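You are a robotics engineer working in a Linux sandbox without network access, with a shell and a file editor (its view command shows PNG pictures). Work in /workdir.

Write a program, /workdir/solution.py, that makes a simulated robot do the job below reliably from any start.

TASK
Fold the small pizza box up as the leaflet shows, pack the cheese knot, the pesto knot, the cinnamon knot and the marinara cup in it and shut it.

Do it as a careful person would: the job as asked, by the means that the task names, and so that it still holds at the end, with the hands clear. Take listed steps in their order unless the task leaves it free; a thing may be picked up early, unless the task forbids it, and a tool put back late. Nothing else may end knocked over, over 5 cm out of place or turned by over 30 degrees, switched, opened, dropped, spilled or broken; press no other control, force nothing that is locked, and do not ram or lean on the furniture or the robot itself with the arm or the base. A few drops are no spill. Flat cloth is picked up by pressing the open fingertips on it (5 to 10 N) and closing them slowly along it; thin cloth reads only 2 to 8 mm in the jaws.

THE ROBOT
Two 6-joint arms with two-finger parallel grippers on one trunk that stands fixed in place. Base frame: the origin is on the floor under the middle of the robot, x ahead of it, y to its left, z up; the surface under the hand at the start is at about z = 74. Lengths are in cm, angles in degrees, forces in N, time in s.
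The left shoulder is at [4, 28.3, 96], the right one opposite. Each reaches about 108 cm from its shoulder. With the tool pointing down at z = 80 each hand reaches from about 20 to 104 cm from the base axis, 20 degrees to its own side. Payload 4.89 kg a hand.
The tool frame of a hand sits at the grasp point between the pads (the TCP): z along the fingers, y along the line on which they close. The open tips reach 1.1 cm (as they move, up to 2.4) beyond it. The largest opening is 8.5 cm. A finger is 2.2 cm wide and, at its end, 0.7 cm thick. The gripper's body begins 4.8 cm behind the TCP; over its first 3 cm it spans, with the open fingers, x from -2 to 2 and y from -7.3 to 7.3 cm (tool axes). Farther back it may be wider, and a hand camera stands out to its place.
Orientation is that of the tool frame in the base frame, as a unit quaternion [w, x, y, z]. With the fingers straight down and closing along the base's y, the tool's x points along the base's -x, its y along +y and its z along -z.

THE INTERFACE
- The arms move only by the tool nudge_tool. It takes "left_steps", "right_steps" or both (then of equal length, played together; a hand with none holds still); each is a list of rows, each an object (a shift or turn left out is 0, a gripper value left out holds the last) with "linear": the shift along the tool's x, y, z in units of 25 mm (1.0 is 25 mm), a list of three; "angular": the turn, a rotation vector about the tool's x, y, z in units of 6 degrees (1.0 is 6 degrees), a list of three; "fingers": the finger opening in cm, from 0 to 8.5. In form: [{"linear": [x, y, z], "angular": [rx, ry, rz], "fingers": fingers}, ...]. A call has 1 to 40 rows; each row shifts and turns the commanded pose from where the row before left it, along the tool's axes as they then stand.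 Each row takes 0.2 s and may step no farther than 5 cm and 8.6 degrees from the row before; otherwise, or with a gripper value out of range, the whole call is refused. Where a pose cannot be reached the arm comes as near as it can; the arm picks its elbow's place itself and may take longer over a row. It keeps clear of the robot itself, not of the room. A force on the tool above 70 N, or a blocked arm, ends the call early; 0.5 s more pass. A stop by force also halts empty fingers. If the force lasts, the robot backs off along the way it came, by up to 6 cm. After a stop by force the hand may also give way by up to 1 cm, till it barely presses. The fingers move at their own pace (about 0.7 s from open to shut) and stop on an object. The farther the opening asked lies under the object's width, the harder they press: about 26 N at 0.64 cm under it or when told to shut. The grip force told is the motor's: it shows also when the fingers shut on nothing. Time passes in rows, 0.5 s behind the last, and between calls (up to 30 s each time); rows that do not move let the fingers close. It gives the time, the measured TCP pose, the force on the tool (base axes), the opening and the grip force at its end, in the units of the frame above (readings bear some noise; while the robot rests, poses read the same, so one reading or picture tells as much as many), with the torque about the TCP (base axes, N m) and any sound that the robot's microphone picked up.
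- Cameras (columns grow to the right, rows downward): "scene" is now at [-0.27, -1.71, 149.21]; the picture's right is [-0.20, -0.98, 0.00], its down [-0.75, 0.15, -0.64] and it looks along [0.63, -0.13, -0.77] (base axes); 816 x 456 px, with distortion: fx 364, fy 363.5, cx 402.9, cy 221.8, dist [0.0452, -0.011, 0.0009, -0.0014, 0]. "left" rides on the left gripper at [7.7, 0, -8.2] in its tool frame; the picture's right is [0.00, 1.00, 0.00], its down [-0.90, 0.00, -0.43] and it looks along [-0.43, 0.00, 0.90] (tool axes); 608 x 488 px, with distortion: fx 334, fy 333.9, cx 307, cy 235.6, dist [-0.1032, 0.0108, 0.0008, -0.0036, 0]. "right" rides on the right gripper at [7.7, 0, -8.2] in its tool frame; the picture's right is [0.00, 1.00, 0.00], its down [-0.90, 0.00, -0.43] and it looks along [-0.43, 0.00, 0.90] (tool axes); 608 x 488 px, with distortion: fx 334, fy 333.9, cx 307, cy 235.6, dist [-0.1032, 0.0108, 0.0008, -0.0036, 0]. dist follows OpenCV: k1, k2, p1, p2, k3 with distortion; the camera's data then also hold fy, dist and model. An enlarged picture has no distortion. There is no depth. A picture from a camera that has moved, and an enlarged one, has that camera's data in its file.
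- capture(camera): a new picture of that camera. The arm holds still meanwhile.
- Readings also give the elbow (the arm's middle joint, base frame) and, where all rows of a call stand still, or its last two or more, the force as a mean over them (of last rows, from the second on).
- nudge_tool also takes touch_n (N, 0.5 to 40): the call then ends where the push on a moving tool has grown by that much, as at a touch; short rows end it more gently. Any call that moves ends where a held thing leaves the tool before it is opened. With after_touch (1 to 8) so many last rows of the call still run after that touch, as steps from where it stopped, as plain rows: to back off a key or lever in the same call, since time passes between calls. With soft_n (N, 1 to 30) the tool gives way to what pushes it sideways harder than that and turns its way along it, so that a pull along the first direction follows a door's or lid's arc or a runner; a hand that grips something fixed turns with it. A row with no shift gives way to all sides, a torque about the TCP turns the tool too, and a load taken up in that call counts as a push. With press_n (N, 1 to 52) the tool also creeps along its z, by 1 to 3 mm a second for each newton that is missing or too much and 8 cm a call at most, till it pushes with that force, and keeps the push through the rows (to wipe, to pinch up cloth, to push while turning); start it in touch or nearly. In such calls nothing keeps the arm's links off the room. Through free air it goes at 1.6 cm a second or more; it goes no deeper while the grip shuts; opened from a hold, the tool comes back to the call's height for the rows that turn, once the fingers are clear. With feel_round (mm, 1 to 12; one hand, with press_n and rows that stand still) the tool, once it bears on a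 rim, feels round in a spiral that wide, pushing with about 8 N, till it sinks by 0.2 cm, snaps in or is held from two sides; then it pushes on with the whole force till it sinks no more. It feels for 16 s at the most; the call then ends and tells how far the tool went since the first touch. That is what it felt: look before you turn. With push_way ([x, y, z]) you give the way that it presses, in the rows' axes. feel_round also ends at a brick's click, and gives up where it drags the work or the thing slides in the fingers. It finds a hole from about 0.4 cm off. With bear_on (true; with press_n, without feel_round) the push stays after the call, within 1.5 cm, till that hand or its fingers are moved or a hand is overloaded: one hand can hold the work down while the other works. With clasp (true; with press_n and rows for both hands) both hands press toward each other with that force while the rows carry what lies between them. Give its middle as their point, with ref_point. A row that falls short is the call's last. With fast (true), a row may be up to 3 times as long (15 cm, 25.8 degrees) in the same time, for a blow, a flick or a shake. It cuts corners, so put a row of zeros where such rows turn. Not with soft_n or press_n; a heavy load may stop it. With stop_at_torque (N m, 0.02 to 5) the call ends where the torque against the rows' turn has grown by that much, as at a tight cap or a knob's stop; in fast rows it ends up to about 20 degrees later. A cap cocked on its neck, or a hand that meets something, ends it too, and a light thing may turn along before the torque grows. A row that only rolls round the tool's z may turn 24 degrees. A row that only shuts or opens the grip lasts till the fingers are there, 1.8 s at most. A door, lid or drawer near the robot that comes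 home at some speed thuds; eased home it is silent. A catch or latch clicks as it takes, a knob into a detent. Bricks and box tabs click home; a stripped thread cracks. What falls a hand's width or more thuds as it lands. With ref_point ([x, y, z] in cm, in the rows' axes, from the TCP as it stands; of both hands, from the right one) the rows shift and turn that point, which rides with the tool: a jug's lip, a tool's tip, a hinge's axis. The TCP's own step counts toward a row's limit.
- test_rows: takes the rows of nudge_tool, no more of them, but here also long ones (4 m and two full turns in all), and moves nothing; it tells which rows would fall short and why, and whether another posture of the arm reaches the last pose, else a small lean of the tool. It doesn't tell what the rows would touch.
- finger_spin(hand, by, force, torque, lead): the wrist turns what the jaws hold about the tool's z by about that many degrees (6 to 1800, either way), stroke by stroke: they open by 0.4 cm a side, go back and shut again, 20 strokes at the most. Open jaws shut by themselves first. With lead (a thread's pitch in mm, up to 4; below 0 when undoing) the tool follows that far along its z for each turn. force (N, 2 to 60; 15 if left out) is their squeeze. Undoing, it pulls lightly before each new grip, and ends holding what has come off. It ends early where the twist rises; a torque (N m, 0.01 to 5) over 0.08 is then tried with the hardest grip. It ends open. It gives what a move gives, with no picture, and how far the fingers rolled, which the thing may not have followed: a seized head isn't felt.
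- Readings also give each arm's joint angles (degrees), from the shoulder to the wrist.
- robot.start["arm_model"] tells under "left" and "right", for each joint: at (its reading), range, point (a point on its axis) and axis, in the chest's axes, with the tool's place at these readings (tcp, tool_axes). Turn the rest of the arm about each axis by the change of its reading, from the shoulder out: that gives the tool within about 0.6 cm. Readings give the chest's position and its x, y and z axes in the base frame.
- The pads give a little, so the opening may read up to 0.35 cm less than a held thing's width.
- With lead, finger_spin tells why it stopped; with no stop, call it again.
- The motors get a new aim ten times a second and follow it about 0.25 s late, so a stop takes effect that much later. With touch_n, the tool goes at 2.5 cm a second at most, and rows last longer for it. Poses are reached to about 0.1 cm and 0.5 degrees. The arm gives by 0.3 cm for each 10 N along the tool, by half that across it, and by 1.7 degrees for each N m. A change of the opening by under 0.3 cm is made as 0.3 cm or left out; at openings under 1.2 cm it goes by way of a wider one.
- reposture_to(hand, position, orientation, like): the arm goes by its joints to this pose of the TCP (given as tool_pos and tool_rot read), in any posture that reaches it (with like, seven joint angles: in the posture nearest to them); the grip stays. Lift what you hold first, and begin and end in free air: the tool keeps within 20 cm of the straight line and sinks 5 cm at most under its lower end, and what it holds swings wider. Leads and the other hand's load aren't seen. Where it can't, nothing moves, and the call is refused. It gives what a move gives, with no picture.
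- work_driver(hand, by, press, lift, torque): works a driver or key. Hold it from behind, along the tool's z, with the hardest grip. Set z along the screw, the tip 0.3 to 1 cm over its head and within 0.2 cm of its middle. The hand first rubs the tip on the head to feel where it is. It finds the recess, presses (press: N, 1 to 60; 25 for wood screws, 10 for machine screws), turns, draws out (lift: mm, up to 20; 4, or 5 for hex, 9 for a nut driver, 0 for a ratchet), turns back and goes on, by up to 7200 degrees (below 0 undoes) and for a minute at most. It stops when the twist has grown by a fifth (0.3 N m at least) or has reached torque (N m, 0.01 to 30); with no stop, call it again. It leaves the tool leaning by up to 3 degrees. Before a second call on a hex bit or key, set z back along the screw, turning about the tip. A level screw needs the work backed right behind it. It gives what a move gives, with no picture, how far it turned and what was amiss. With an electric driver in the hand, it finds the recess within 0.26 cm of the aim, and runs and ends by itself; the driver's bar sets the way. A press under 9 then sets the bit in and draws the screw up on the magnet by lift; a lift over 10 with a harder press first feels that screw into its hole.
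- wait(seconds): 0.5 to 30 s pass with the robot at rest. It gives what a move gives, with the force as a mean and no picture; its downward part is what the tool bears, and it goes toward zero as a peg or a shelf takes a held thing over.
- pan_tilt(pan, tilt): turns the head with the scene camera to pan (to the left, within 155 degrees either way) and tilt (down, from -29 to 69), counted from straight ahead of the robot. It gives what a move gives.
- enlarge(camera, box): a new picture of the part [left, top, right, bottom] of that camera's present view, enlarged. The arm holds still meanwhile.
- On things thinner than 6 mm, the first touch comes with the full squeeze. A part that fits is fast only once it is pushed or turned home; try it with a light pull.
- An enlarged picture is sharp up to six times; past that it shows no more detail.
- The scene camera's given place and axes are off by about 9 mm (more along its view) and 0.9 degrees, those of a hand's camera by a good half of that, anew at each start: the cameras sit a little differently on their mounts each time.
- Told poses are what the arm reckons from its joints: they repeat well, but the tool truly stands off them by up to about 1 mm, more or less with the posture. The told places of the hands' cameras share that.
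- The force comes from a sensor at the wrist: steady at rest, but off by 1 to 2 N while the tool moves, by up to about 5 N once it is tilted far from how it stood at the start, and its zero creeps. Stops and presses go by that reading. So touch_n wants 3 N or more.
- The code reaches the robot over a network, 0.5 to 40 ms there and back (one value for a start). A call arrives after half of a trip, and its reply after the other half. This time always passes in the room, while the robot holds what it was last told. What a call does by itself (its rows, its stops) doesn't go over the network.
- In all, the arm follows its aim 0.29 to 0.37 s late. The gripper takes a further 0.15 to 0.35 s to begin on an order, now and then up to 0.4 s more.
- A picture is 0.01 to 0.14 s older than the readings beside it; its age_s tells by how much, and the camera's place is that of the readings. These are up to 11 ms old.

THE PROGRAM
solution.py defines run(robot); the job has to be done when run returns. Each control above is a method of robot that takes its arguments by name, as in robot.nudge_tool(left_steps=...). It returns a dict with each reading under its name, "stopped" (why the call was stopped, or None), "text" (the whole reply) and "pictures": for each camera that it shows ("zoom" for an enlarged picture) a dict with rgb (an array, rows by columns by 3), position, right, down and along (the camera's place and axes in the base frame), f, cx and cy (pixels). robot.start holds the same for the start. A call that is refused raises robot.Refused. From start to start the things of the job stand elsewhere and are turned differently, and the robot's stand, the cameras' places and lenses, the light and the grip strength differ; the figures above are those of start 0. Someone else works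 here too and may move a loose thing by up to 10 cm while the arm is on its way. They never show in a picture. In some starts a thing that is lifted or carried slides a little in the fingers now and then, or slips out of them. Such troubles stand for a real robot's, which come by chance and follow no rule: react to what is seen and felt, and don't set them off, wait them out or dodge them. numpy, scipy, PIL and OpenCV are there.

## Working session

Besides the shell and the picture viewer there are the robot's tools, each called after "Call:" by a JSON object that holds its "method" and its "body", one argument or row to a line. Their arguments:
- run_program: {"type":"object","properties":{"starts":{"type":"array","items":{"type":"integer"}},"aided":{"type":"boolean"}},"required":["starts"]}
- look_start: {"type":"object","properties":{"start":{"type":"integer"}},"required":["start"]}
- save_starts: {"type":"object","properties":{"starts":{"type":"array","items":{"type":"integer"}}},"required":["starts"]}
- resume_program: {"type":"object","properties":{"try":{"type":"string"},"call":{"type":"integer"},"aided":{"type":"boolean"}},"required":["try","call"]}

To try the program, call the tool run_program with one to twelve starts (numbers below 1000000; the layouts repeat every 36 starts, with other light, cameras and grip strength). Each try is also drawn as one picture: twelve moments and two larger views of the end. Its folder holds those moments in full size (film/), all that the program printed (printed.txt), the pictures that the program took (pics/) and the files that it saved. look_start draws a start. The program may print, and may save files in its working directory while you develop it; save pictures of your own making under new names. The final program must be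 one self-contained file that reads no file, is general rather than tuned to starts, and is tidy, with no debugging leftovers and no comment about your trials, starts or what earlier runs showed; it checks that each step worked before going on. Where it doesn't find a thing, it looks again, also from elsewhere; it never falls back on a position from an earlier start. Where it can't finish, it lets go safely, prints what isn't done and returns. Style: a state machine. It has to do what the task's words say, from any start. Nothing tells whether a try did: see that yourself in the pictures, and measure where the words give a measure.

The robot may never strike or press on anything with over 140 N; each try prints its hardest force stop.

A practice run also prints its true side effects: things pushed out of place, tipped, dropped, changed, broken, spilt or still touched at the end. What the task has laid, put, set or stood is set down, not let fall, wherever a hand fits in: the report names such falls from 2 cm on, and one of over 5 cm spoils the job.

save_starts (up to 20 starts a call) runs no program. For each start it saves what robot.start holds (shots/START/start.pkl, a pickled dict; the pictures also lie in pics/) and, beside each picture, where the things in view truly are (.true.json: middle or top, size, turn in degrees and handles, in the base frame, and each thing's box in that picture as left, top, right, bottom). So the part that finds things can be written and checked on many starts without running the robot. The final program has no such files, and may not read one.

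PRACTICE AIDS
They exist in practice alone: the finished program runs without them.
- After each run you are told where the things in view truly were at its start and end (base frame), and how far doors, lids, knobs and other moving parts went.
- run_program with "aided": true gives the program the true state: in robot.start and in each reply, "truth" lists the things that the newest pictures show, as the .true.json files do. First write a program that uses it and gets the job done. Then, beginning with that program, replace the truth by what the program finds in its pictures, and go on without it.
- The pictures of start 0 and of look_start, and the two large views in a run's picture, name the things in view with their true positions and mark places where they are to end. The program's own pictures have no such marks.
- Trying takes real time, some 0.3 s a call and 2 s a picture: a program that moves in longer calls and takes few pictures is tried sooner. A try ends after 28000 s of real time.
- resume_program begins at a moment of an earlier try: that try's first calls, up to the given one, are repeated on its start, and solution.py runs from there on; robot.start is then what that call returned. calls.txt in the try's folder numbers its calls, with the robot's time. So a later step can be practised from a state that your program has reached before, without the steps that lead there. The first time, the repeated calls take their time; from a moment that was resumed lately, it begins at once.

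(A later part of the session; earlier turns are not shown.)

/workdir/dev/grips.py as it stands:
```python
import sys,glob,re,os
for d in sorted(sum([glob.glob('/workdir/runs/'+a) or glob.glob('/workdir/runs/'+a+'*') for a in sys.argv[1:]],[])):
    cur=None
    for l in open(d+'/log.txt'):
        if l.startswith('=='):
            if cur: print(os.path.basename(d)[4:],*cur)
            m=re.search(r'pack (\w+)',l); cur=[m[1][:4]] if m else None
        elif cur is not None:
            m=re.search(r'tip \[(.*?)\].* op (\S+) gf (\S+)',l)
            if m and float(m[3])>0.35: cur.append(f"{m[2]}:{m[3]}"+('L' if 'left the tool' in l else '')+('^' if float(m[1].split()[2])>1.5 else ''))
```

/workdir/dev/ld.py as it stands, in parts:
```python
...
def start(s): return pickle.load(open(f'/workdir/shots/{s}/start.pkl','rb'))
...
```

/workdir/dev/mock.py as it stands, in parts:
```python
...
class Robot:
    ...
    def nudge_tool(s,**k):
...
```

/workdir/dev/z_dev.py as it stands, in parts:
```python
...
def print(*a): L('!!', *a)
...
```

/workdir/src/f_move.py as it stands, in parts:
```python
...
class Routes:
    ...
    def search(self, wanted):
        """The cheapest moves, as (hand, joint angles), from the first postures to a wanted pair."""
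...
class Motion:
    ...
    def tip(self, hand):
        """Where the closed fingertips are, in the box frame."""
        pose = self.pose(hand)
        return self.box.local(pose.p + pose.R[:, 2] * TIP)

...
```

```bash
cd /workdir && cut -c1-420 runs/049_start16/log.txt; python3 - <<'E'
import re
for l in open('/workdir/runs/048_start16/log.txt'):
    if l.startswith('##') or l.startswith('=='): print('\n' if 'TRIAL' in l else '',l.strip()[3:40],end=' ')
    m=re.search(r' n(\d+) tip.* op (\S+) gf (\S+)',l)
    if m and float(m[2])<5.9 and (float(m[3])>0.4 or 'left the' in l): print(f"{m[2]}:{m[3]}{'L' if 'left the' in l else ''}",end=' ')
E
```

```text
([38.5, 21.2, 75.7], -86.0, [4.8, 4.6, 2.7])
wedge 4.5 ['1.4s 4.52/0.0 z79.5 F-0.3', '1.5s 4.52/0.1 z78.98 F-0.9', '1.4s 4.52/0.1 z78.52 F0.8', '1.4s 4.59/1.8 z78.19 F4.6', '2.1s 4.52/0.8 z77.45 F-0.4', '1.5s 4.52/1.2 z76.99 F-0.6']
    lift 1.6s 4.52/0.6 z79.05 F-1.0 ([38.4, 21.1, 77.8], -77.0, [4.8, 4.6, 2.7]) 1.4s 4.52/0.7 z77.02 F0.0
wedge 4.4 ['1.4s 4.39/0.0 z79.53 F0.0', '1.5s 4.39/0.1 z78.99 F-0.1', '1.4s 4.39/0.1 z78.5 F0.0', '1.4s 4.46/0.8 z78.01 F0.8', '1.4s 4.46/0.5 z77.53 F0.4', '1.5s 4.46/1.2 z77.04 F-0.1']
    lift 1.6s 4.46/0.5 z79.01 F-1.1 ([38.4, 21.1, 77.7], -77.0, [4.8, 4.6, 2.7]) 1.4s 4.46/0.9 z77.02 F0.3
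wedge 4.3 ['1.4s 4.32/0.1 z79.48 F-0.6', '1.5s 4.32/0.0 z78.95 F-0.2', '1.4s 4.32/0.2 z78.57 F1.0', '1.4s 4.39/1.7 z78.22 F5.6', '1.4s 4.36/0.1 z77.5 F0.5', '1.5s 4.36/1.6 z77.07 F0.7']
    lift 1.6s 4.36/1.1 z79.02 F-1.4 ([38.5, 21.2, 77.7], -77.0, [4.8, 4.6, 2.7]) 1.4s 4.36/1.7 z77.02 F-0.2
wedge 4.2 ['1.4s 4.22/0.1 z79.48 F0.4', '1.5s 4.22/0.0 z78.99 F0.3', '1.4s 4.29/0.4 z78.52 F0.1', '2.2s 4.32/5.4 z77.98 F1.1', '1.1s 4.22/1.7 z77.59 F1.9 L', '1.4s 4.22/1.4 z77.12 F1.3']
    lift 1.7s 4.22/1.0 z79.09 F-1.2 ([38.3, 21.0, 77.7], -77.0, [4.8, 4.6, 2.7]) 1.4s 4.22/1.3 z77.07 F0.5
    lift 1.6s 4.72/0.1 z79.12 F-0.8 ([38.4, 21.1, 75.7], -77.0, [4.8, 4.6, 2.7]) 1.5s 4.72/0.1 z77.07 F-0.1
    lift 1.7s 4.72/0.0 z79.08 F-0.2 ([38.4, 21.1, 75.7], -77.0, [4.8, 4.6, 2.7]) 1.4s 4.72/0.1 z77.1 F-0.1
close 4.7 ['1.7s 4.72/0.1', '1.7s 4.72/0.0', '1.4s 4.72/0.0', '1.7s 4.72/0.1', '1.6s 4.72/0.0', '1.7s 4.72/0.1', '1.7s 4.72/0.1', '1.6s 4.72/0.1', '1.6s 4.72/0.1', '1.4s 4.72/0.0', '1.5s 4.72/0.0', '1.7s 4.72/0.1', '1.7s 4.72/0.0', '1.7s 4.72/0.0']
    lift 1.6s 4.65/0.0 z79.04 F-0.6 ([38.4, 21.1, 75.7], -77.0, [4.8, 4.6, 2.7]) 1.5s 4.65/0.0 z77.06 F0.2
    lift 1.6s 4.65/0.0 z79.11 F-0.8 ([38.4, 21.1, 75.7], -77.0, [4.8, 4.6, 2.7]) 1.4s 4.65/0.1 z77.12 F-0.5
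close 4.6 ['1.7s 4.65/0.1', '1.6s 4.65/0.0', '1.4s 4.65/0.1', '1.7s 4.65/0.1', '1.7s 4.65/0.0', '1.6s 4.65/0.0', '1.5s 4.65/0.0', '1.7s 4.65/0.1', '1.7s 4.65/0.0', '1.5s 4.65/0.1', '1.8s 4.65/0.1', '1.7s 4.65/0.0', '1.7s 4.65/0.0', '1.9s 4.65/0.1']
    lift 1.6s 4.55/0.8 z79.06 F-1.0 ([38.4, 21.1, 77.7], -77.0, [4.8, 4.6, 2.7]) 1.5s 4.55/0.6 z77.06 F0.5
    lift 1.7s 4.55/0.1 z79.1 F-0.7 ([38.4, 21.2, 75.7], -77.0, [4.8, 4.6, 2.7]) 1.4s 4.55/0.0 z77.05 F0.2
close 4.55 ['1.6s 4.55/0.8', '1.7s 4.55/0.6', '1.6s 4.55/0.3', '1.6s 4.55/0.1', '1.7s 4.55/0.0', '1.7s 4.55/0.1', '1.6s 4.55/0.0', '1.7s 4.55/0.0', '1.6s 4.55/0.0', '1.8s 4.55/0.0', '1.8s 4.55/0.2', '1.6s 4.55/0.0', '1.7s 4.55/0.2', '1.7s 4.55/0.0']
    lift 1.7s 4.52/1.0 z79.04 F-0.8 ([38.4, 21.2, 77.7], -77.0, [4.8, 4.6, 2.7]) 1.4s 4.49/0.3 z77.08 F0.4
    lift 1.6s 4.52/0.8 z79.08 F-0.9 ([38.3, 21.2, 77.7], -77.0, [4.8, 4.6, 2.7]) 1.5s 4.52/0.6 z77.07 F-0.2
close 4.5 ['1.9s 4.49/0.7', '1.7s 4.52/0.6', '1.5s 4.52/1.0', '1.7s 4.55/0.8', '1.5s 4.55/0.5', '1.9s 4.55/0.0', '1.6s 4.49/0.8', '2.1s 4.52/1.2', '1.6s 4.55/1.3', '1.7s 4.55/1.2', '1.7s 4.55/0.1', '1.7s 4.55/0.0', '1.7s 4.49/1.1', '1.6s 4.52/0.7']
    lift 1.7s 4.52/1.0 z79.09 F-0.5 ([38.4, 21.2, 77.8], -77.0, [4.8, 4.6, 2.7]) 1.4s 4.52/0.7 z77.06 F0.7
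    lift 1.6s 4.52/0.7 z79.07 F-0.8 ([38.4, 21.2, 77.7], -77.0, [4.8, 4.6, 2.7]) 1.5s 4.52/0.6 z77.1 F0.1
close 4.45 ['1.7s 4.52/0.4', '1.7s 4.46/1.0', '1.7s 4.49/1.4', '1.7s 4.49/1.1', '1.7s 4.52/0.6', '1.6s 4.55/1.1', '1.7s 4.49/1.6', '1.9s 4.49/1.4', '1.7s 4.52/0.9', '1.9s 4.55/0.9', '1.6s 4.49/1.0', '1.9s 4.49/0.8', '1.7s 4.52/0.7', '1.7s 4.52/0.8']
    lift 1.6s 4.46/1.2 z79.06 F-1.3 ([38.4, 21.1, 77.7], -77.0, [4.8, 4.6, 2.7]) 1.4s 4.46/1.1 z77.08 F-0.4
    lift 1.7s 4.22/0.5 z79.11 F-0.8 ([38.3, 21.2, 77.8], -77.0, [4.8, 4.6, 2.7]) 1.4s 4.22/1.5 z77.05 F-0.3
close 4.4 ['1.7s 4.46/1.3', '1.9s 4.29/1.0', '1.7s 4.29/1.1', '1.9s 4.29/1.4', '1.9s 4.29/1.7', '1.8s 4.29/1.5', '1.7s 4.29/0.6', '1.7s 4.29/1.8', '1.5s 4.29/1.5', '1.7s 4.39/0.8', '1.7s 4.46/0.7', '1.6s 4.46/1.0', '1.9s 4.22/1.7', '1.8s 4.22/1.0']
```

```bash
cd /workdir && wc runs/048_start16/log.txt; cut -c1-330 runs/048_start16/log.txt | head -60; grep -n "op 3\.[5-9].* gf [0-9][0-9]\?\.[0-9]" runs/04[4-7]*/log.txt runs/05*/log.txt | awk '{for(i=1;i<=NF;i++) if($i=="gf" && $(i+1)>3) print}' | cut -c1-200 | head
```

```text
  2  39 226 runs/048_start16/log.txt
dict_keys(['stopped', 'text', 'every row is in reach', 'truth', 'pictures']) every row is in reach
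order 4.3 51.9 5.31 0.1 stopped in row 1 (left hand): the held thing left the tool; the commanded pose is now the measured one
runs/044_start0/log.txt:192:  [194] t=479.4 r n5 tip [ 0.04 -9.56  2.32] F [-0.83 -1.74  8.9 ] op 3.76 gf 13.4 | [ 78.4 -37.1  47. ] FW=90 WT=90 IW=70 RS=90 RFE=91 LS=90 LFE=91 LBE=92
runs/044_start13/log.txt:207:  [208] t=472.8 l n5 tip [-0.05 -9.27  2.21] F [-0.32  1.63  9.8 ] op 3.89 gf 13.5 | [  66.7   -3.5 -158. ] FW=90 WT=92 IW=67 RS=90 RFE=90 RBE=92 LS=90 LFE=90
runs/044_start2/log.txt:211:  [209] t=494.1 r n5 tip [-0.01 -9.45  2.34] F [-0.57  2.74 12.5 ] op 3.72 gf 16.7 | [ 46.7 -61.9  23. ] FW=90 WT=90 IW=72 RS=91 RFE=90 RBE=90 LS=92 LFE=90
runs/044_start30/log.txt:231:  [228] t=524.1 r n5 tip [-0.   -9.61  2.31] F [-0.74 -0.51  9.6 ] op 3.6 gf 11.6 | [ 34.5 -67.1  -8. ] FW=91 WT=82 IW=81 RS=91 RFE=93 RBE=92 LS=91 LFE=93
runs/046_start1/log.txt:234:  [232] t=554.2 l n5 tip [-0.02 -9.08  2.13] F [-1.43  9.46  4.5 ] op 3.76 gf 10.1 | [ 70.8 -13.1 -92. ] FW=89 WT=86 IW=78 RS=90 RFE=90 RBE=94 LFE=90 LBE=90
runs/046_start1/log.txt:436:  [425] t=1012.7 r n5 tip [ 21.03 -21.13   0.75] F [-0.37 -0.25  3.  ] op 3.95 gf 3.2 | [ 84.  -18.1 172. ] FW=89 WT=88 IW=91 RS=90 RFE=90 RBE=94 LS=90 LFE=90
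runs/046_start1/log.txt:441:  [430] t=1023.0 r n3 tip [-3.36  3.57  2.13] F [-0.23 -0.54 -0.4 ] op 3.95 gf 3.4 | [ 84.  -18.1 172. ] FW=89 WT=88 IW=91 BW=31 RS=90 RFE=90 RBE=94 LS=90 LFE=90 LBE=91
runs/046_start1/log.txt:442:  [431] t=1024.7 r n5 tip [-3.36  3.57  0.66] F [-0.27 -0.95  0.4 ] op 3.95 gf 3.3 | [ 84.  -18.1 172. ] FW=89 WT=88 IW=91 BW=31 RS=90 RFE=90 RBE=94 LS=90 LFE=90 LBE=91
runs/046_start10/log.txt:236:  [234] t=589.6 l n5 tip [ 0.05 -9.34  2.13] F [-1.55  2.13  3.5 ] op 3.81 gf 12.1 | [ 63.3 -27.2 153. ] FW=89 WT=88 IW=75 RS=90 RFE=90 RBE=92 LFE=90 LBE=93
runs/046_start11/log.txt:219:  [219] t=535.9 l n5 tip [-0.01 -9.31  2.11] F [ 1.19 -0.27  6.2 ] op 3.64 gf 11.1 | [  76.2  -10.2 -177. ] FW=90 WT=82 IW=82 RS=89 RFE=91 RBE=94 LFE=91 LBE=93
```

```bash
cd /workdir && python3 dev/grips.py 046 047 050 051 | awk '{k=$2; a[k]=a[k]"\n"$0} END{for(k in a) print a[k]}' | cut -c1-150 | sed 's/^start//' | grep -v "^$" | grep "chee\|cinn" | head -90
```

```text
1 cinn 0.0:16.8^ 4.77:0.5 4.52:17.6L 4.71:2.5 4.71:2.1^ 4.71:2.1^ 4.71:2.5^ 4.71:2.5^ 4.71:1.9^ 4.71:2.0
10 cinn 4.67:1.0 4.64:2.3 4.64:1.7^ 4.64:2.1^ 4.64:2.6^ 4.64:3.1^ 4.64:3.0
11 cinn 4.73:1.0 4.6:4.5 4.6:4.8^ 4.6:4.3^ 4.6:5.1^ 4.6:4.5^ 4.6:5.0
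14 cinn 4.75:0.6 4.72:0.9 4.61:6.1 4.61:4.7^ 4.61:5.2^ 4.61:5.2^ 4.61:5.4^ 4.61:5.3
15 cinn 4.59:0.5 4.59:1.8 4.52:4.9 4.52:4.8^ 4.52:4.8^ 4.52:4.8^ 4.52:5.1^ 4.52:4.6
16 cinn 4.75:0.7 4.69:3.2 4.69:2.9^ 4.69:2.9^ 4.69:3.5^ 4.69:3.2^ 4.69:3.1^ 4.69:3.1
18 cinn 4.64:2.3 4.64:1.9^ 4.64:1.3^ 4.64:1.5^ 4.64:1.2^ 4.64:1.2^ 4.64:1.9
5 cinn 4.64:1.0 4.6:2.8 4.6:2.4^ 4.6:2.6^ 4.6:2.9^ 4.6:2.4^ 4.6:2.6^ 4.6:2.3
6 cinn 4.75:0.7 4.63:1.0 4.6:2.6 4.6:2.8^ 4.6:2.5^ 4.6:2.0^ 4.6:2.5^ 4.6:2.6^ 4.6:3.0
9 cinn 4.75:1.2 4.72:1.9L 4.68:2.3 4.68:1.8^ 4.68:2.2^ 4.68:2.1^ 4.68:2.1^ 4.68:1.9
19 cinn 4.65:0.6 4.65:1.8L 4.6:0.5 4.49:3.5 4.49:3.3 4.49:3.7 4.49:4.0^ 4.49:3.7^ 4.49:4.2^ 4.49:3.9^ 4.49:3.9
20 cinn 4.61:0.7 4.52:0.8 4.45:1.2 4.45:1.7 4.45:1.6 4.36:4.3 4.36:4.7 4.36:4.0 4.36:4.3^ 4.36:4.7^ 4.36:4.2^ 4.36:4.4^ 4.36:4.4
21 cinn 4.77:1.2 4.77:1.2 4.77:1.6 4.71:2.4 4.71:2.6 4.71:1.7 4.71:2.3^ 4.71:1.9^ 4.71:2.1^ 4.71:1.8^ 4.71:2.1^ 4.71:2.0
22 cinn 4.51:1.2 4.51:1.2 4.51:0.5 4.99:1.3L 4.49:2.7 4.49:2.5 4.49:2.4 4.49:2.1^ 4.49:2.5^ 4.49:1.9^ 4.49:2.1^ 4.49:2.3
24 cinn 4.76:1.1 4.76:1.2 4.76:0.9 4.68:3.0 4.68:3.6 4.68:3.2 4.68:3.1^ 4.68:2.8^ 4.68:2.4^ 4.68:3.5^ 4.68:2.5
26 cinn 4.59:0.6 4.55:0.5 4.59:2.0L 4.48:3.3 4.48:2.8 4.48:3.3 4.48:2.5^ 4.48:2.7^ 4.48:2.9^ 4.48:3.4^ 4.48:3.6
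27 cinn 4.75:0.7 4.73:1.3 4.73:1.2 4.73:1.0 4.73:1.6 4.73:2.0 4.73:2.0 4.63:3.5 4.63:3.6 4.63:4.0 4.63:3.8^ 4.63:2.8^ 4.63:3.7^ 4.63:3.4^ 4.68:3.
28 cinn 4.76:1.2 4.76:1.2 4.76:1.5 4.73:2.1 4.73:1.6 4.73:2.6 4.73:2.0^ 4.73:2.0^ 4.73:2.1^ 4.73:2.1^ 4.73:2.3
32 cinn 4.67:1.0 4.61:1.7 4.61:1.6 4.61:1.3 4.56:2.6 4.56:3.4 4.56:3.2 4.56:2.4^ 4.56:2.3^ 4.56:3.4^ 4.56:2.7^ 4.56:3.3
33 cinn 4.69:0.8 4.62:2.4 4.62:2.7 4.62:2.4 4.62:2.5^ 4.62:2.0^ 4.62:2.0^ 4.62:2.1^ 4.62:2.1
34 cinn 4.69:1.4 4.69:1.0 4.69:1.4 5.15:1.7L 4.65:1.8 4.65:1.9 4.65:2.0 4.59:3.9 4.59:4.5 4.59:3.8 4.59:3.5^ 4.59:3.9^ 4.59:3.6^ 4.59:4.0^ 4.59:3
35 cinn 4.76:0.6 4.8:1.4L 4.6:0.4 4.56:1.0 4.52:2.2 4.52:2.6 4.52:1.8 4.52:1.7^ 4.52:2.3^ 4.52:2.0^ 4.52:2.0^ 4.52:2.4^ 4.52:1.5
101 cinn 4.55:0.6 4.47:2.6 4.47:2.4 4.47:2.7 4.47:2.4^ 4.47:2.0^ 4.47:2.2^ 4.47:2.5^ 4.47:2.4
102 cinn 4.64:0.8 4.56:0.8 4.56:2.0 4.56:1.6 4.56:1.5 4.52:3.0 4.52:2.7 4.52:3.2 4.52:2.9^ 4.52:2.8^ 4.48:2.9^ 4.48:3.7^ 4.52:3.3
103 cinn 4.68:0.9 5.5:0.5L 4.41:1.2 4.41:1.0 4.41:0.5 4.41:2.0 4.41:2.3 4.41:2.4 4.41:2.8^ 4.41:2.2^ 4.41:1.9^ 4.41:1.9^ 4.41:2.2
74 cinn 4.51:3.0L 4.51:2.3 4.51:2.5 4.51:1.7 4.51:2.2^ 4.51:2.0^ 4.51:2.3^ 4.51:2.2^ 4.51:2.3^ 4.51:2.2
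75 cinn 4.76:0.4 4.72:1.5 4.72:1.1 4.72:1.0 4.68:3.4 4.68:2.9 4.68:2.9 4.68:2.7^ 4.68:2.8^ 4.68:2.6^ 4.68:3.2^ 4.68:3.0^ 4.68:2.4
76 cinn 4.75:0.7 4.72:1.9 4.72:1.6 4.72:1.9 4.63:4.3 4.63:3.4 4.63:3.9 4.63:3.9^ 4.63:3.5^ 4.63:3.2^ 4.63:3.6^ 4.63:3.9
77 cinn 4.68:1.4 4.68:1.2 4.68:0.7 4.55:0.4 4.48:3.7 4.48:3.1 4.48:3.1 4.48:3.6^ 4.48:3.2^ 4.48:3.3^ 4.48:3.3^ 4.48:3.8^ 4.48:3.0
79 cinn 4.68:1.0 4.61:3.4 4.61:3.3 4.61:3.0 4.61:3.4^ 4.61:2.8^ 4.61:3.3^ 4.61:3.1^ 4.61:3.0^ 4.61:3.1
81 cinn 4.77:0.6 4.67:1.7L 4.67:1.1 4.67:1.3 4.64:1.6 4.64:1.9 4.64:1.7 4.61:4.4 4.61:4.4 4.61:4.7 4.61:4.1^ 4.61:4.0^ 4.61:4.3^ 4.61:4.3^ 4.61:4
82 cinn 4.76:1.1 4.76:0.7 4.76:0.7 4.73:1.4 4.73:1.5 4.73:1.3 4.52:4.4L 4.56:1.1 4.56:0.7 4.52:1.2 4.52:1.9 4.52:2.4 4.52:1.9 4.49:2.7 4.49:2.9 4
89 cinn 4.56:1.2 4.56:0.7 4.56:0.8 4.51:1.7 4.51:2.2 4.51:1.6 4.68:1.6L 4.28:1.0 4.24:2.2 4.24:2.2 4.24:1.6 4.24:2.1^ 4.24:1.7^ 4.24:1.8^ 4.24:2.
95 cinn 4.75:0.9 4.73:1.9 4.73:1.4 4.73:1.6 4.73:1.8 4.73:1.8 4.73:2.3 4.64:4.7 4.64:4.9 4.64:4.7
95 cinn 4.75:0.5 4.73:6.9L 4.64:5.1 4.69:5.1 4.69:4.9 4.64:4.6^ 4.64:4.3^ 4.64:4.3^ 4.64:4.7^ 4.64:4.8
1 chee 4.71:1.0 4.64:0.6 4.52:0.9 4.41:1.2 4.24:2.2 4.2:2.2 4.05:3.9 4.01:3.4^ 4.01:3.4^ 4.01:3.6^ 4.01:4.4^ 4.01:3.1^ 4.01:3.4
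10 chee 0.0:15.8^ 4.64:0.4 4.48:0.6 4.35:1.7 4.24:2.5 4.24:2.1^ 4.24:2.2^ 4.24:2.5^ 4.24:2.4^ 4.24:2.2
11 chee 4.63:1.0 4.52:0.8 4.47:2.1L 4.32:0.6 4.24:1.8 4.24:5.9L 4.11:1.4 3.95:3.5 3.95:3.5^ 3.95:3.6^ 3.95:3.5^ 3.95:3.0^ 3.95:3.9^ 3.95:3.4
14 chee 0.0:28.3^ 4.52:0.7 4.39:2.7 4.39:1.5^ 4.39:2.5^ 4.39:2.2^ 4.39:1.8^ 4.39:1.7
15 chee 0.0:18.2^ 4.65:0.5 4.52:1.4L 4.52:0.9 4.39:1.3 4.29:2.6 4.29:1.9^ 4.29:1.9^ 4.29:1.8^ 4.29:1.5^ 4.29:1.6^ 4.29:2.0
16 chee 0.0:36.3^ 4.65:0.9 4.49:1.1L 4.49:1.1 4.36:1.3 4.19:2.7 4.19:2.1^ 4.19:1.9^ 4.19:1.9^ 4.19:1.9^ 4.19:2.1^ 4.19:2.4^ 4.19:2.2
18 chee 0.0:24.2^ 4.6:1.3 4.52:1.1 4.37:1.9 4.22:1.3 4.26:7.2L 4.03:1.8 3.91:1.0L 3.88:0.5 3.76:1.2 3.65:1.5 3.53:3.2 3.53:2.9^ 3.53:3.0^ 3.53:2.
5 chee 4.67:0.4 4.48:1.5 4.35:1.5 4.28:2.9 4.28:2.8^ 4.28:2.5^ 4.28:2.5^ 4.28:2.4^ 4.28:2.6
6 chee 4.63:0.4 4.49:0.8 4.37:1.1 4.28:2.4L 4.32:5.1 4.15:1.4^ 4.15:0.9^ 4.15:0.8^ 4.15:1.2^ 4.15:1.5^ 4.15:1.4
9 chee 0.0:32.3^ 4.51:1.5L 4.51:1.6 4.37:2.1 4.28:2.4 4.28:2.5^ 4.28:2.5^ 4.28:2.9^ 4.28:2.1^ 4.28:3.0^ 4.28:3.3
19 chee 0.0:29.4^ 4.39:0.7 4.39:1.4 4.39:0.6 4.37:0.6 4.37:1.0 4.37:0.8 4.28:1.7 4.28:1.3 4.28:1.7 4.28:1.3^ 4.28:1.9^ 4.28:1.7^ 4.28:1.5^ 4.28:1
20 chee 4.52:0.4 4.48:1.3 4.48:1.2 4.48:0.9 4.48:0.4^ 4.48:0.7^ 4.48:0.8^ 4.45:1.1
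21 chee 4.71:0.8 4.65:0.9 4.65:0.8 4.65:0.6 4.56:1.4 4.56:0.4 4.56:0.5 4.5:0.4 4.43:1.1 4.43:1.5 4.43:1.7 4.43:0.6^ 4.43:1.1^ 4.43:0.7^ 4.43:0.7^
22 chee 0.0:22.6^ 4.68:0.5 4.68:0.5 4.68:0.7 4.56:1.0L 4.56:0.4 4.49:0.9 4.49:0.9 4.49:0.7 4.49:0.6^ 4.49:0.8^ 4.49:1.3^ 4.49:0.5^ 4.49:0.7
24 chee 0.0:20.8^ 4.63:0.5 4.63:0.7 4.63:0.4 4.48:1.3L 4.48:1.1 4.48:0.8 4.48:1.6 4.48:0.8^ 4.48:1.2^ 4.48:0.6^ 4.48:0.7^ 4.48:0.7
26 chee 0.0:23.8^ 4.62:0.5 4.62:1.0 4.59:0.6 4.59:1.0 4.59:1.0 4.59:0.8^ 4.55:0.7^ 4.55:0.6^ 4.59:0.5^ 4.59:0.4
27 chee 0.0:24.5^ 4.61:0.7 4.61:0.9 4.61:0.8 4.51:1.1 4.51:0.9 4.51:0.7 4.51:1.2^ 4.51:0.9^ 4.51:0.8^ 4.51:1.1^ 4.51:0.9 0.0:24.0^
28 chee 4.69:0.4 4.59:0.7 4.59:0.5 4.39:1.9 4.39:1.1 4.39:1.3 4.39:0.9^ 4.39:0.9^ 4.39:1.3^ 4.39:1.1^ 4.39:1.6
32 chee 4.56:0.5 4.61:0.7 4.99:1.2L 4.45:1.2 4.45:0.5 4.45:0.9 4.45:0.4^ 4.45:0.8^ 4.45:0.6^ 4.4:0.9
33 chee 4.52:0.8 4.56:1.1 4.56:0.7 4.39:1.2 4.39:1.0 4.39:1.0 4.39:1.2^ 4.39:0.5^ 4.39:1.3^ 4.39:1.1^ 4.39:1.2^ 4.39:1.6
34 chee 4.59:0.4 4.46:1.4 4.46:1.7 4.46:1.4 4.46:0.6^ 4.46:2.0^ 4.46:1.8^ 4.46:1.5^ 4.46:2.1
35 chee 4.6:0.8 4.6:0.9 4.6:0.6 4.52:0.7 4.52:0.9 4.52:0.7 4.48:1.5 4.48:1.1 4.48:0.6 4.48:1.1^ 4.48:0.6^ 4.48:1.4^ 4.48:0.9^ 4.48:1.3^ 4.48:0.5^
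101 chee 4.73:0.4 4.61:0.6 4.61:1.2 4.52:0.6 4.52:0.4 4.52:0.6 4.44:1.2 4.44:0.8 4.44:1.0 4.44:0.4^ 4.44:0.8^
102 chee 0.0:17.8^ 4.72:0.8 4.72:0.8 4.72:0.4 4.6:0.6 4.6:1.0 4.48:1.2 4.48:1.2 4.48:1.1 4.48:1.3^ 4.48:1.1^ 4.48:1.3^ 4.48:0.9^ 4.48:0.7
103 chee 0.0:21.0^ 4.72:0.9 4.72:0.8 4.72:0.8 4.64:0.5 4.64:0.7 4.64:0.5 4.52:0.9 4.52:1.0 4.52:1.0 4.52:0.8^ 4.52:0.9^ 4.52:1.2^ 4.52:0.6^ 4.52:
74 chee 0.0:27.5^ 4.64:1.3 4.64:1.0 4.64:1.0 4.64:0.4^ 4.64:1.0^ 4.64:0.9^ 4.64:0.7^ 4.64:1.1^ 4.64:0.8
75 chee 0.0:19.0^ 4.76:0.7 4.76:0.4 4.68:1.5 4.72:0.6 4.72:0.8 4.56:0.8 4.56:0.6 4.56:0.7 4.48:1.2 4.48:1.6 4.48:1.0 4.48:0.8^ 4.48:1.5^ 4.48:0.8
76 chee 0.0:17.3^ 4.56:0.5 4.51:0.8 4.39:1.0 4.39:0.6 4.39:1.0 4.39:0.7^ 4.39:1.0^ 4.39:1.1^ 4.39:0.5^ 4.39:1.0
77 chee 4.72:0.6 4.72:0.7 4.72:0.5 4.64:0.7 4.64:0.6 4.64:0.4 4.55:1.0 4.55:1.3 4.55:0.8 4.55:1.0^ 4.55:1.5^ 4.55:0.9^ 4.55:0.5^ 4.55:1.1
79 chee 0.0:29.4^ 4.57:1.0 4.57:1.0 4.57:1.2 4.57:0.5^ 4.57:0.7^ 4.57:0.6^ 4.57:1.1
81 chee 0.0:25.9^ 4.72:0.4 4.64:0.7 4.64:0.7 4.56:0.6 4.56:0.6 4.48:0.8 4.48:1.1 4.48:1.0 4.48:0.5^ 4.48:0.6^ 4.48:0.7^ 4.48:0.7^ 4.48:0.7^ 4.48:
82 chee 0.0:21.3^ 4.67:0.9 4.67:0.5 4.67:1.0 4.67:0.8^ 4.67:0.7^ 4.67:0.7^ 4.67:0.7
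89 chee 0.0:22.4^ 4.72:1.7L 4.49:0.5 4.39:1.0 4.39:0.5 4.39:1.6 4.39:0.9^ 4.39:0.9^ 4.39:0.7^ 4.39:0.5
95 chee 4.8:0.6 4.8:0.4 4.8:0.7 4.6:0.4L 4.6:0.6 4.6:0.8 4.55:1.0 4.55:1.2 4.55:0.5^ 4.55:1.4^ 4.55:0.6^ 4.55:0.7^ 4.55:0.8^ 4.55:0.7
```

```bash
cd /workdir && cat > solution.py <<'E'
import time, numpy as np
def run(robot):
    f = open('log.txt', 'w')
    def L(*a): f.write(' '.join(map(str, a)) + '\n'); f.flush()
    h = min(('left', 'right'), key=lambda h: robot.start[h + '_tool_pos'][2]); S = dict(t=robot.start['clock']); rng = np.random.default_rng(1)
    def do(rows, **k):
        r = robot.nudge_tool(**{h + '_steps': rows}, **k); S['dt'] = r['clock'] - S['t']; S['t'] = r['clock']
        S['op'], S['gf'], S['L'] = r[h + '_opening'], r[h + '_grasp_force'], 'left the tool' in (r['stopped'] or '')
        return f"{S['op']}/{S['gf']}" + (f"L{r['stopped'].split('row ')[1][0]}({S['dt']:.1f}s)" if S['L'] else ' STOP' if r['stopped'] else '')
    def F(x): return [{'fingers': float(x)}]
    R = [{}]
    def first_touch():
        out = []
        for op in np.arange(4.9, 4.0, -0.05):
            do(F(5.8) + 2 * R); out.append(do(F(op) + 2 * R))
            if S['gf'] > 0.7: break
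        L('touch', round(op, 2), out[-4:]); return op
    for kind in ('split', 'two', 'one', 'split', 'two'):
        t0 = first_touch()
        for d in (0.04, 0.10):
            out = []
            for rep in range(14):
                time.sleep(rng.uniform(0, 0.1)); op = t0 - d
                if kind == 'one': a = do(F(5.45) + F(op) + 3 * R)
                elif kind == 'split': do(F(5.45) + 2 * R); a = do(F(op) + 3 * R)
                else: do(F(5.6) + 2 * R); do(F(op + 0.33) + R); a = do(F(op) + 3 * R)
                b = do(4 * R)
                out.append(a + ('' if abs(float(a.split('/')[0]) - S['op']) < 0.06 and not S['L'] else '>' + b))
            L(kind, round(op, 2), *out)
    first_touch()
    do(F(6.5) + 2 * R)
E
grep -n "pack cinnamon" -A 3 runs/051_start103/log.txt runs/051_start82/log.txt | cut -c1-150
```

```text
runs/051_start103/log.txt:443:== [430] t=1017.4 pack cinnamon knot box [ 41.88 -52.46 152.7 ]
runs/051_start103/log.txt-444-  [432] t=1020.2 r n10 tip [  8.02 -31.21  10.73] F [-0.67 -0.46  1.  ] op 6.98 gf 0.0 | [ 42.  -52.4 152. ] FW=90 WT=93
runs/051_start103/log.txt-445-  [434] t=1025.0 r n5 tip [  8.01 -31.07   0.76] F [-1.03  0.03  0.7 ] op 6.98 gf 0.0 | [ 42.  -52.4 152. ] FW=90 WT=93 
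runs/051_start103/log.txt-446-  [435] t=1027.0 r n5 tip [  8.01 -31.05   0.75] F [-0.98 -0.28  0.7 ] op 4.91 gf 0.0 | [ 42.  -52.4 152. ] FW=90 WT=93 
--
runs/051_start82/log.txt:396:== [386] t=941.6 pack cinnamon knot box [ 44.49 -47.16 202.13]
runs/051_start82/log.txt-397-  [388] t=946.6 r n20 tip [ -5.13 -33.64  10.51] F [0.69 0.37 0.7 ] op 7.04 gf 0.0 | [  44.4  -47.3 -158. ] FW=90 WT=93 I
runs/051_start82/log.txt-398-  [390] t=951.4 r n4 tip [ -4.98 -33.44   0.71] F [1.06 0.22 1.  ] op 7.04 gf 0.1 | [  44.4  -47.3 -158. ] FW=90 WT=93 IW
runs/051_start82/log.txt-399-  [391] t=953.7 r n5 tip [ -4.98 -33.44   0.7 ] F [0.98 0.03 1.1 ] op 4.85 gf 0.0 | [  44.4  -47.3 -158. ] FW=90 WT=93 IW
```

Call:
{"method": "resume_program", "body": {
  "try": "051_start89",
  "call": 425,
  "aided": true
}}

```text
start 89: the program ran to its end; ended at 1997 s after 617 calls; force stops 0; side effects: cinnamon knot broken; picture: runs/052_start89/film.png
truly, at the start (base frame, cm): small pizza box middle [44.5, -56.4, 74.1], turned 164.0 degrees; cheese knot middle [34.1, -27.2, 75.7], turned 17.0 degrees; small pizza box inside top [44.4, -56.6, 74.3], turned 164.0 degrees; pesto knot middle [42.1, -24.8, 75.7], turned 67.0 degrees; cinnamon knot middle [31.6, -19.2, 75.7], turned 117.0 degrees; marinara cup middle [39.6, -16.7, 75.7], turned 17.0 degrees; small pizza box right side middle [33.2, -53.1, 74.1], turned to 0.0 degrees (shut 90.0, open 0.0); small pizza box right front ear middle [36.7, -41.3, 74.1], turned to -0.0 degrees (shut 90.0, open 0.0); small pizza box front wall middle [47.9, -44.7, 74.1], turned to -0.0 degrees (shut 90.0, open 0.0); small pizza box wall top middle [48.7, -41.9, 74.1], turned to -0.0 degrees (shut 90.0, open 0.0); small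 pizza box inner wall middle [49.5, -39.2, 74.1], turned to 0.0 degrees (shut 90.0, open 0.0); small pizza box right back ear middle [29.8, -64.8, 74.1], turned to 0.0 degrees (shut 90.0, open 0.0); small pizza box back wall middle [41.0, -68.1, 74.1], turned to -0.0 degrees (shut 90.0, open 0.0); small pizza box left side middle [55.7, -59.7, 74.1], turned to 0.0 degrees (shut 90.0, open 0.0); small pizza box left front ear middle [59.1, -48.0, 74.1], turned to -0.0 degrees (shut 90.0, open 0.0); small pizza box left back ear middle [52.2, -71.4, 74.1], turned to 0.0 degrees (shut 90.0, open 0.0)
truly, at the end (base frame, cm): small pizza box middle [42.9, -54.2, 74.1], turned -164.0 degrees; pesto knot middle [47.3, -56.9, 75.6], turned 63.0 degrees; cinnamon knot middle [31.6, -19.3, 75.7], turned 115.0 degrees; marinara cup middle [39.6, -16.7, 75.7], turned 17.0 degrees; order tray middle [36.9, -22.0, 74.6], turned 17.0 degrees; small pizza box front wall middle [40.3, -44.9, 76.7], turned to 89.5 degrees (shut 90.0, open 0.0); small pizza box wall top middle [40.4, -45.2, 79.2], turned to 92.8 degrees (shut 90.0, open 0.0); small pizza box inner wall middle [40.5, -45.6, 76.7], turned to 86.4 degrees (shut 90.0, open 0.0); small pizza box right side middle [34.1, -56.7, 76.7], turned to 90.7 degrees (shut 90.0, open 0.0); small pizza box left side middle [51.7, -51.8, 76.7], turned to 89.9 degrees (shut 90.0, open 0.0)
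truly, parts that move: small pizza box right side turns from 90 (shut) to 0 (open) degrees: 0 at the start, 0 to 159.3 on the way, 90.7 at the end; small pizza box right front ear turns from 90 (shut) to 0 (open) degrees: -0 at the start, -73.2 to 161.3 on the way, 89.6 at the end; small pizza box front wall turns from 90 (shut) to 0 (open) degrees: -0 at the start, -0.5 to 90.5 on the way, 89.5 at the end; small pizza box wall top turns from 90 (shut) to 0 (open) degrees: -0 at the start, -0.1 to 98 on the way, 92.8 at the end; small pizza box inner wall turns from 90 (shut) to 0 (open) degrees: 0 at the start, 0 to 109.5 on the way, 86.4 at the end; small pizza box right back ear turns from 90 (shut) to 0 (open) degrees: 0 at the start, -73.2 to 163.8 on the way, 92.3 at the end; small pizza box back wall turns from 90 (shut) to 0 (open) degrees: -0 at the start, -2.1 to 89.6 on the way, 29 at the end; small pizza box left side turns from 90 (shut) to 0 (open) degrees: 0 at the start, 0 to 157.7 on the way, 89.9 at the end
```

```bash
cd /workdir && cat runs/052_start89/log.txt
```

```text
touch 4.55 ['4.72/0.0', '4.63/0.0', '4.63/0.0', '4.56/1.0']
split 4.51 4.6/0.9 4.51/1.0 4.56/0.6 4.56/0.7 4.6/1.1 4.51/2.0 4.56/0.8 4.56/0.9 4.6/1.1 4.51/1.6 4.56/1.1 4.6/0.8 4.6/0.2 4.51/1.3
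split 4.45 4.56/1.1 4.51/2.1 4.51/0.9 4.56/0.4 4.49/1.4 4.51/1.0 4.51/0.2 4.49/2.0 4.51/1.3 4.51/0.4 4.49/1.8 4.51/1.4 4.51/1.5 4.49/2.2
touch 4.5 ['4.68/0.1', '4.56/0.0', '4.56/0.0', '4.51/1.1']
two 4.46 4.51/0.7 4.49/2.1 4.51/1.0 4.51/0.8 4.49/1.8 4.51/1.0 4.51/1.3 4.49/1.3 4.51/1.1 4.51/1.7 4.49/2.1 4.51/0.7 4.56/1.0 4.49/2.0
two 4.4 4.44/2.7 4.44/0.1L4(1.9s) 4.44/0.2 4.44/0.0 4.44/0.0 4.44/0.0 4.44/0.1 4.44/0.0 4.44/0.0 4.44/0.0 4.44/0.1 4.44/0.1 4.44/0.2 4.44/0.1
touch 4.25 ['4.44/0.1', '4.32/0.0', '4.32/0.1', '4.28/1.1']
one 4.21 4.28/0.5 4.28/0.1 4.2/1.9 4.24/0.8 4.28/1.0 4.28/0.2 4.24/1.1 4.24/0.6 4.28/0.4 4.28/0.7 4.2/1.6 4.24/1.3 4.24/1.0 4.28/0.8
one 4.15 4.2/1.3 4.24/0.5 4.2/2.0 4.24/0.7 4.2/2.2 4.2/1.2 4.24/1.1 4.2/1.8 4.24/0.7 4.2/1.9 4.24/1.4 4.24/0.7 4.2/1.9 4.24/1.0
touch 4.2 ['4.32/0.1', '4.32/0.0', '4.24/0.1', '4.28/1.1']
split 4.16 4.2/1.3 4.24/1.1 4.2/2.6 4.24/1.4 4.24/1.2 4.2/2.4 4.24/0.8 4.24/1.0 4.2/2.6 4.24/1.3 4.24/0.7 4.2/1.0 4.24/1.1 4.24/0.4
split 4.1 4.99/1.3L4(1.8s)>4.08/0.1 4.08/0.2 4.08/0.0 4.08/0.0 4.08/0.0 4.08/0.0 4.08/0.1 4.08/0.0 4.08/0.0 4.08/0.0 4.08/0.1 4.08/0.1 4.08/0.1 4.08/0.1
touch 4.0 ['4.2/0.1', '4.08/0.1', '4.08/0.1', '4.04/0.9']
two 3.96 4.04/0.8 4.0/2.2 4.04/1.1 4.0/2.3 4.04/2.0 4.04/1.4 4.0/2.3 4.15/0.9L4(1.9s)>3.96/0.8 3.96/1.2 4.0/0.3 4.0/0.4 4.0/0.1 4.0/0.1 4.0/0.0
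two 3.9 3.92/0.9 3.96/0.9 3.96/0.6 4.0/0.3 3.92/0.9 3.96/1.0 3.96/0.7 3.96/0.6 3.92/1.7 3.96/1.0 3.96/0.7 3.96/0.6 3.92/1.9 3.96/1.8
touch 4.0 ['4.12/0.0', '4.12/0.0', '4.04/0.0', '4.04/0.0']
```

```bash
cd /workdir && python3 - <<'E'
import glob,re,os
for d in sorted(glob.glob('runs/04[67]_*')+glob.glob('runs/05[01]_*')):
    cur=None
    for l in open(d+'/log.txt'):
        if l.startswith('=='):
            if cur: print(os.path.basename(d).replace('start',''),*cur)
            cur=[] if 'pack marinara' in l else None
        elif cur is not None:
            m=re.search(r' n(\d+) tip \[(.*?)\] F \[(.*?)\] op (\S+) gf (\S+)',l)
            if m and 4<float(m[4])<6.1 and (m[1]!='2' or 'left the' in l):
                up=float(m[2].split()[2])>1.5
                cur.append(f"{m[4]}:{m[5]}"+('L' if 'left the tool' in l else '')+('^' if up else ''))
E
grep -n "pack cheese" -A 24 runs/051_start101/log.txt | cut -c1-200 | tail -14
```

```text
046_1 5.24:0.0 5.07:1.5 5.07:3.7 5.07:3.4^ 5.07:4.2^ 5.07:4.5^ 5.07:4.1^ 5.07:3.5^ 5.07:4.9
046_10 5.21:0.0 5.08:0.1 4.97:0.2 4.72:0.0 4.59:0.1 4.48:0.0 4.35:0.1 4.13:0.1 5.37:0.1 5.37:0.0^
046_10 5.24:0.5 5.13:1.3 5.13:17.7 5.13:18.1^ 5.13:17.7^ 5.13:17.2^ 5.13:18.1^ 5.13:18.0
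046_11 5.2:0.1 5.15:2.4 5.15:2.4^ 5.15:2.1^ 5.15:2.3^ 5.15:2.0^ 5.15:2.2
046_14 5.92:0.1^ 5.24:0.1 5.08:0.0 4.88:0.0 4.81:0.1 4.61:0.1 4.45:0.0 4.32:0.1 4.12:0.0 4.03:0.0 5.44:0.0 5.44:0.0^
046_14 5.24:0.1 5.11:1.3 5.11:20.5 5.11:20.2^ 5.11:20.1^ 5.11:20.0^ 5.11:20.3^ 5.11:19.9
046_15 5.25:0.2 5.15:2.1 5.15:17.6 5.15:17.0^ 5.15:16.9^ 5.15:16.9^ 5.15:17.8^ 5.15:17.3
046_16 6.04:0.1^ 5.21:0.1 5.12:0.5 5.12:17.3 5.12:17.1^ 5.12:16.9^ 5.12:17.0^ 5.12:17.2^ 5.12:17.5^ 5.12:16.4
046_18 5.21:0.1 5.17:1.9 5.17:19.3 5.17:18.9^ 5.17:19.3^ 5.17:19.5^ 5.17:19.5^ 5.17:19.6^ 5.17:19.5
046_6 5.24:0.1 5.12:1.4 5.12:18.5 5.12:18.6^ 5.12:19.4^ 5.12:18.3^ 5.12:18.5^ 5.12:18.9
046_9 5.24:0.0 5.12:1.8 5.12:17.4 5.12:16.5^ 5.12:16.7^ 5.12:17.0^ 5.12:16.5^ 5.12:16.9
050_19 5.24:0.1 5.15:0.1 5.15:0.0 5.13:1.5 5.13:1.5^ 5.13:1.5^ 5.13:1.5^ 5.13:1.8^ 5.13:1.4^ 5.13:2.2
050_20 5.24:0.1 5.24:0.1 5.17:0.5 5.89:1.9L 5.17:3.1 5.99:0.7L 5.17:10.1 5.17:3.4L 5.17:3.5 5.17:2.8^ 5.17:3.7^ 5.17:3.2^ 5.17:3.4^ 5.17:3.3
050_21 5.24:0.0 5.24:0.1 5.12:0.0 5.12:2.4 5.12:2.0^ 5.12:2.2^ 5.12:1.9^ 5.12:2.8^ 5.12:2.3
050_22 5.24:0.1 5.24:0.1 5.16:0.4 5.88:1.6L 5.16:2.3 5.16:3.1^ 5.16:2.5^ 5.16:2.7^ 5.16:2.1^ 5.16:2.0
050_24 5.24:0.1 5.24:0.0 5.12:0.2 5.12:2.1 5.12:17.2 5.12:17.6^ 5.12:17.6^ 5.12:17.7^ 5.12:17.2^ 5.12:17.6^ 5.12:17.4
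050_26 5.77:0.1^ 5.25:0.1 5.14:0.5 5.14:0.1 5.85:1.7L 5.99:0.0 5.14:17.9 5.14:17.2^ 5.14:17.8^ 5.14:18.2^ 5.14:18.0^ 5.14:17.2
050_27 5.33:0.0 5.21:0.1 5.16:0.3 5.35:1.7L 6.0:0.0 5.16:17.4 5.16:17.4^ 5.16:17.9^ 5.16:16.9^ 5.16:17.3^ 5.16:17.9
050_28 5.27:0.0 5.2:0.0 5.17:0.7 5.17:1.7 5.17:17.5 5.17:17.7^ 5.17:17.6^ 5.17:17.7^ 5.17:17.8^ 5.17:18.0^ 5.17:17.5
050_32 5.25:0.0 5.12:0.1 5.12:0.1 5.12:1.9 5.12:19.1 5.12:19.0^ 5.12:18.9^ 5.12:18.8^ 5.12:18.7^ 5.12:18.8
050_33 5.27:0.1 5.17:0.1 5.17:1.0 5.17:2.6 5.17:1.9^ 5.17:1.6^ 5.17:1.9^ 5.17:2.4^ 5.17:1.3^ 5.17:1.8
050_34 5.25:0.1 5.15:0.0 5.15:0.2 5.12:1.4 5.12:19.8 5.12:20.2^ 5.12:20.7^ 5.12:20.1^ 5.12:20.0^ 5.12:20.0^ 5.12:19.9
050_35 5.24:0.0 5.12:0.1 5.12:0.2 5.08:2.1 5.08:2.4^ 5.08:2.0^ 5.08:1.7^ 5.08:2.0^ 5.08:1.7^ 5.08:2.1
051_101 5.25:0.1 5.25:0.1 5.16:0.0 5.19:0.6L 5.16:3.1 5.16:2.8^ 5.16:2.3^ 5.16:2.6^ 5.16:2.0^ 5.16:2.9
051_102 5.24:0.1 5.24:0.1 5.12:0.1 5.12:1.5 5.12:18.4 5.12:18.4^ 5.12:18.0^ 5.12:18.3^ 5.12:18.7^ 5.12:17.8^ 5.12:18.4
051_103 5.23:0.1 5.23:0.0 5.15:0.5 5.15:2.5 5.15:2.6^ 5.15:2.7^ 5.15:2.2^ 5.15:2.4^ 5.15:2.6^ 5.15:36.0
051_74 5.29:0.1 5.21:0.1 5.13:0.4 5.13:2.6 5.13:2.7^ 5.13:2.5^ 5.13:2.4^ 5.13:2.8^ 5.13:2.9
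051_75 5.24:0.0 5.2:0.1 5.16:1.3 5.36:1.5L 5.16:2.0 5.2:0.8L 5.16:1.7 5.16:17.9 5.16:18.0^ 5.16:18.2^ 5.16:17.4^ 5.16:17.4^ 5.16:17.6
051_76 5.33:0.4 5.21:0.0 5.16:0.2 5.16:1.3 5.16:2.8 5.16:2.8^ 5.16:3.0^ 5.16:3.6^ 5.16:3.2^ 5.16:3.2
051_77 5.24:0.0 5.17:0.4 5.17:2.4 5.17:2.2^ 5.17:1.9^ 5.17:2.1^ 5.17:2.1^ 5.17:2.0
051_79 5.29:0.1 5.18:0.0 5.15:1.8 5.15:2.8 5.15:2.9^ 5.15:3.3^ 5.15:3.5^ 5.15:3.0^ 5.15:3.4^ 5.15:35.9
051_81 5.25:0.1 5.15:0.4 5.15:0.1 5.63:2.1L 5.15:3.0 5.2:2.0L 5.15:6.8L 5.15:2.7 5.15:2.4^ 5.15:2.6^ 5.15:2.9^ 5.15:2.5^ 5.15:2.8
051_82 5.24:0.1 5.2:0.1 5.12:0.1 5.12:2.7 5.12:2.1^ 5.12:2.6^ 5.12:2.2^ 5.12:2.0^ 5.12:1.7
051_89 5.33:0.0 5.21:0.0 5.12:0.6 5.12:3.1 5.12:3.0^ 5.12:2.7^ 5.12:3.0^ 5.12:2.6^ 5.12:2.9^ 5.12:2.9
051_95 5.19:0.2 5.19:0.1 5.17:0.5 6.01:0.0L 5.17:2.5 5.17:2.9L 5.68:0.0 5.17:0.5L 5.17:26.9 5.04:0.1L^
051_95 5.24:0.0 5.24:0.1 5.17:0.8 5.96:2.0L 5.17:3.6 5.17:4.3^ 5.17:3.9^ 5.17:3.6^ 5.17:3.0^ 5.17:3.5
356-  [350] t=866.4 r n5 tip [ 14.07 -26.04   0.75] F [0.78 0.36 0.6 ] op 4.52 gf 0.6 | [  63.     4.3 -150. ] FW=89 WT=90 IW=89 BW=29 RS=90 RFE=90 RBE=93 LS=89 LFE=90
357-  [351] t=867.5 r n2 tip [ 14.07 -26.04   0.75] F [0.87 0.31 0.7 ] op 4.52 gf 0.4 | [  63.     4.3 -150. ] FW=89 WT=90 IW=89 BW=29 RS=90 RFE=90 RBE=93 LS=89 LFE=90
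358-  [352] t=868.6 r n2 tip [ 14.07 -26.04   0.75] F [0.73 0.27 0.7 ] op 4.52 gf 0.6 | [  63.     4.3 -150. ] FW=89 WT=90 IW=89 BW=29 RS=90 RFE=90 RBE=93 LS=89 LFE=90
359-  [353] t=871.1 r n5 tip [ 14.08 -26.03   0.74] F [0.78 0.36 0.9 ] op 4.44 gf 1.2 | [  63.     4.3 -150. ] FW=89 WT=90 IW=89 BW=29 RS=90 RFE=90 RBE=93 LS=89 LFE=90
360-  [354] t=872.3 r n2 tip [ 14.08 -26.03   0.73] F [0.6  0.23 0.7 ] op 4.44 gf 0.8 | [  63.     4.3 -150. ] FW=89 WT=90 IW=89 BW=29 RS=90 RFE=90 RBE=93 LS=89 LFE=90
361-  [355] t=873.4 r n2 tip [ 14.08 -26.03   0.73] F [0.82 0.22 0.8 ] op 4.44 gf 1.0 | [  63.     4.3 -150. ] FW=89 WT=90 IW=89 BW=29 RS=90 RFE=90 RBE=93 LS=89 LFE=90
362-  [356] t=874.9 r n4 tip [ 14.1  -26.     4.26] F [ 0.1   0.17 -1.3 ] op 4.44 gf 0.4 | [  63.     4.3 -150. ] FW=89 WT=90 IW=89 BW=29 RS=90 RFE=90 RBE=93 LS=89 LFE=90
363-  [358] t=878.1 r n12 tip [  8.79 -11.2    6.7 ] F [ 0.55  0.15 -0.4 ] op 4.44 gf 0.8 | [  63.     4.3 -150. ] FW=89 WT=90 IW=89 BW=29 RS=90 RFE=90 RBE=93 LS=89 LFE=90
364-  [359] t=881.2 r n11 tip [3.43 3.62 4.2 ] F [ 0.48 -0.16 -0.1 ] op 4.41 gf 0.1 stopped in row 11 (right hand): the held thing left the tool; the commanded pose is now the measured one | [  63.   
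365-  [360] t=882.1 r n1 tip [3.45 3.59 4.28] F [ 0.26 -0.15 -0.5 ] op 4.41 gf 0.1 | [  63.     4.3 -150. ] FW=89 WT=90 IW=89 BW=29 RS=90 RFE=90 RBE=93 LS=89 LFE=90 LBE=92
366-  [362] t=884.1 r n4 tip [3.45 3.59 4.29] F [ 0.17 -0.1  -0.4 ] op 5.68 gf 0.0 | [  63.     4.3 -150. ] FW=89 WT=90 IW=89 BW=29 RS=90 RFE=90 RBE=93 LS=89 LFE=90 LBE=92
367-  [363] t=885.8 r n5 tip [ 3.45  3.6  12.29] F [ 0.56  0.37 -0.4 ] op 5.68 gf 0.0 | [  63.     4.3 -150. ] FW=89 WT=90 IW=89 BW=29 RS=90 RW=91 RFE=90 RBE=93 LS=89 LBE=92
368-  [364] t=888.4 r n9 tip [20.76 16.14 37.59] F [ 0.6   0.23 -0.1 ] op 5.68 gf 0.0 | [  63.     4.3 -150. ] BW=29 FLAP=69 RS=90 RW=91 RBE=93 LW=89
369-  [365] t=891.1 l n10 tip [-4.25 -0.03 25.59] F [-0.47 -0.42  1.1 ] op 8.53 gf 0.0 | [  63.     4.3 -150. ] FW=89 WT=90 IW=89 RS=90 RFE=90 RBE=93 LS=89 LW=89 LFE=90 LBE=92
```

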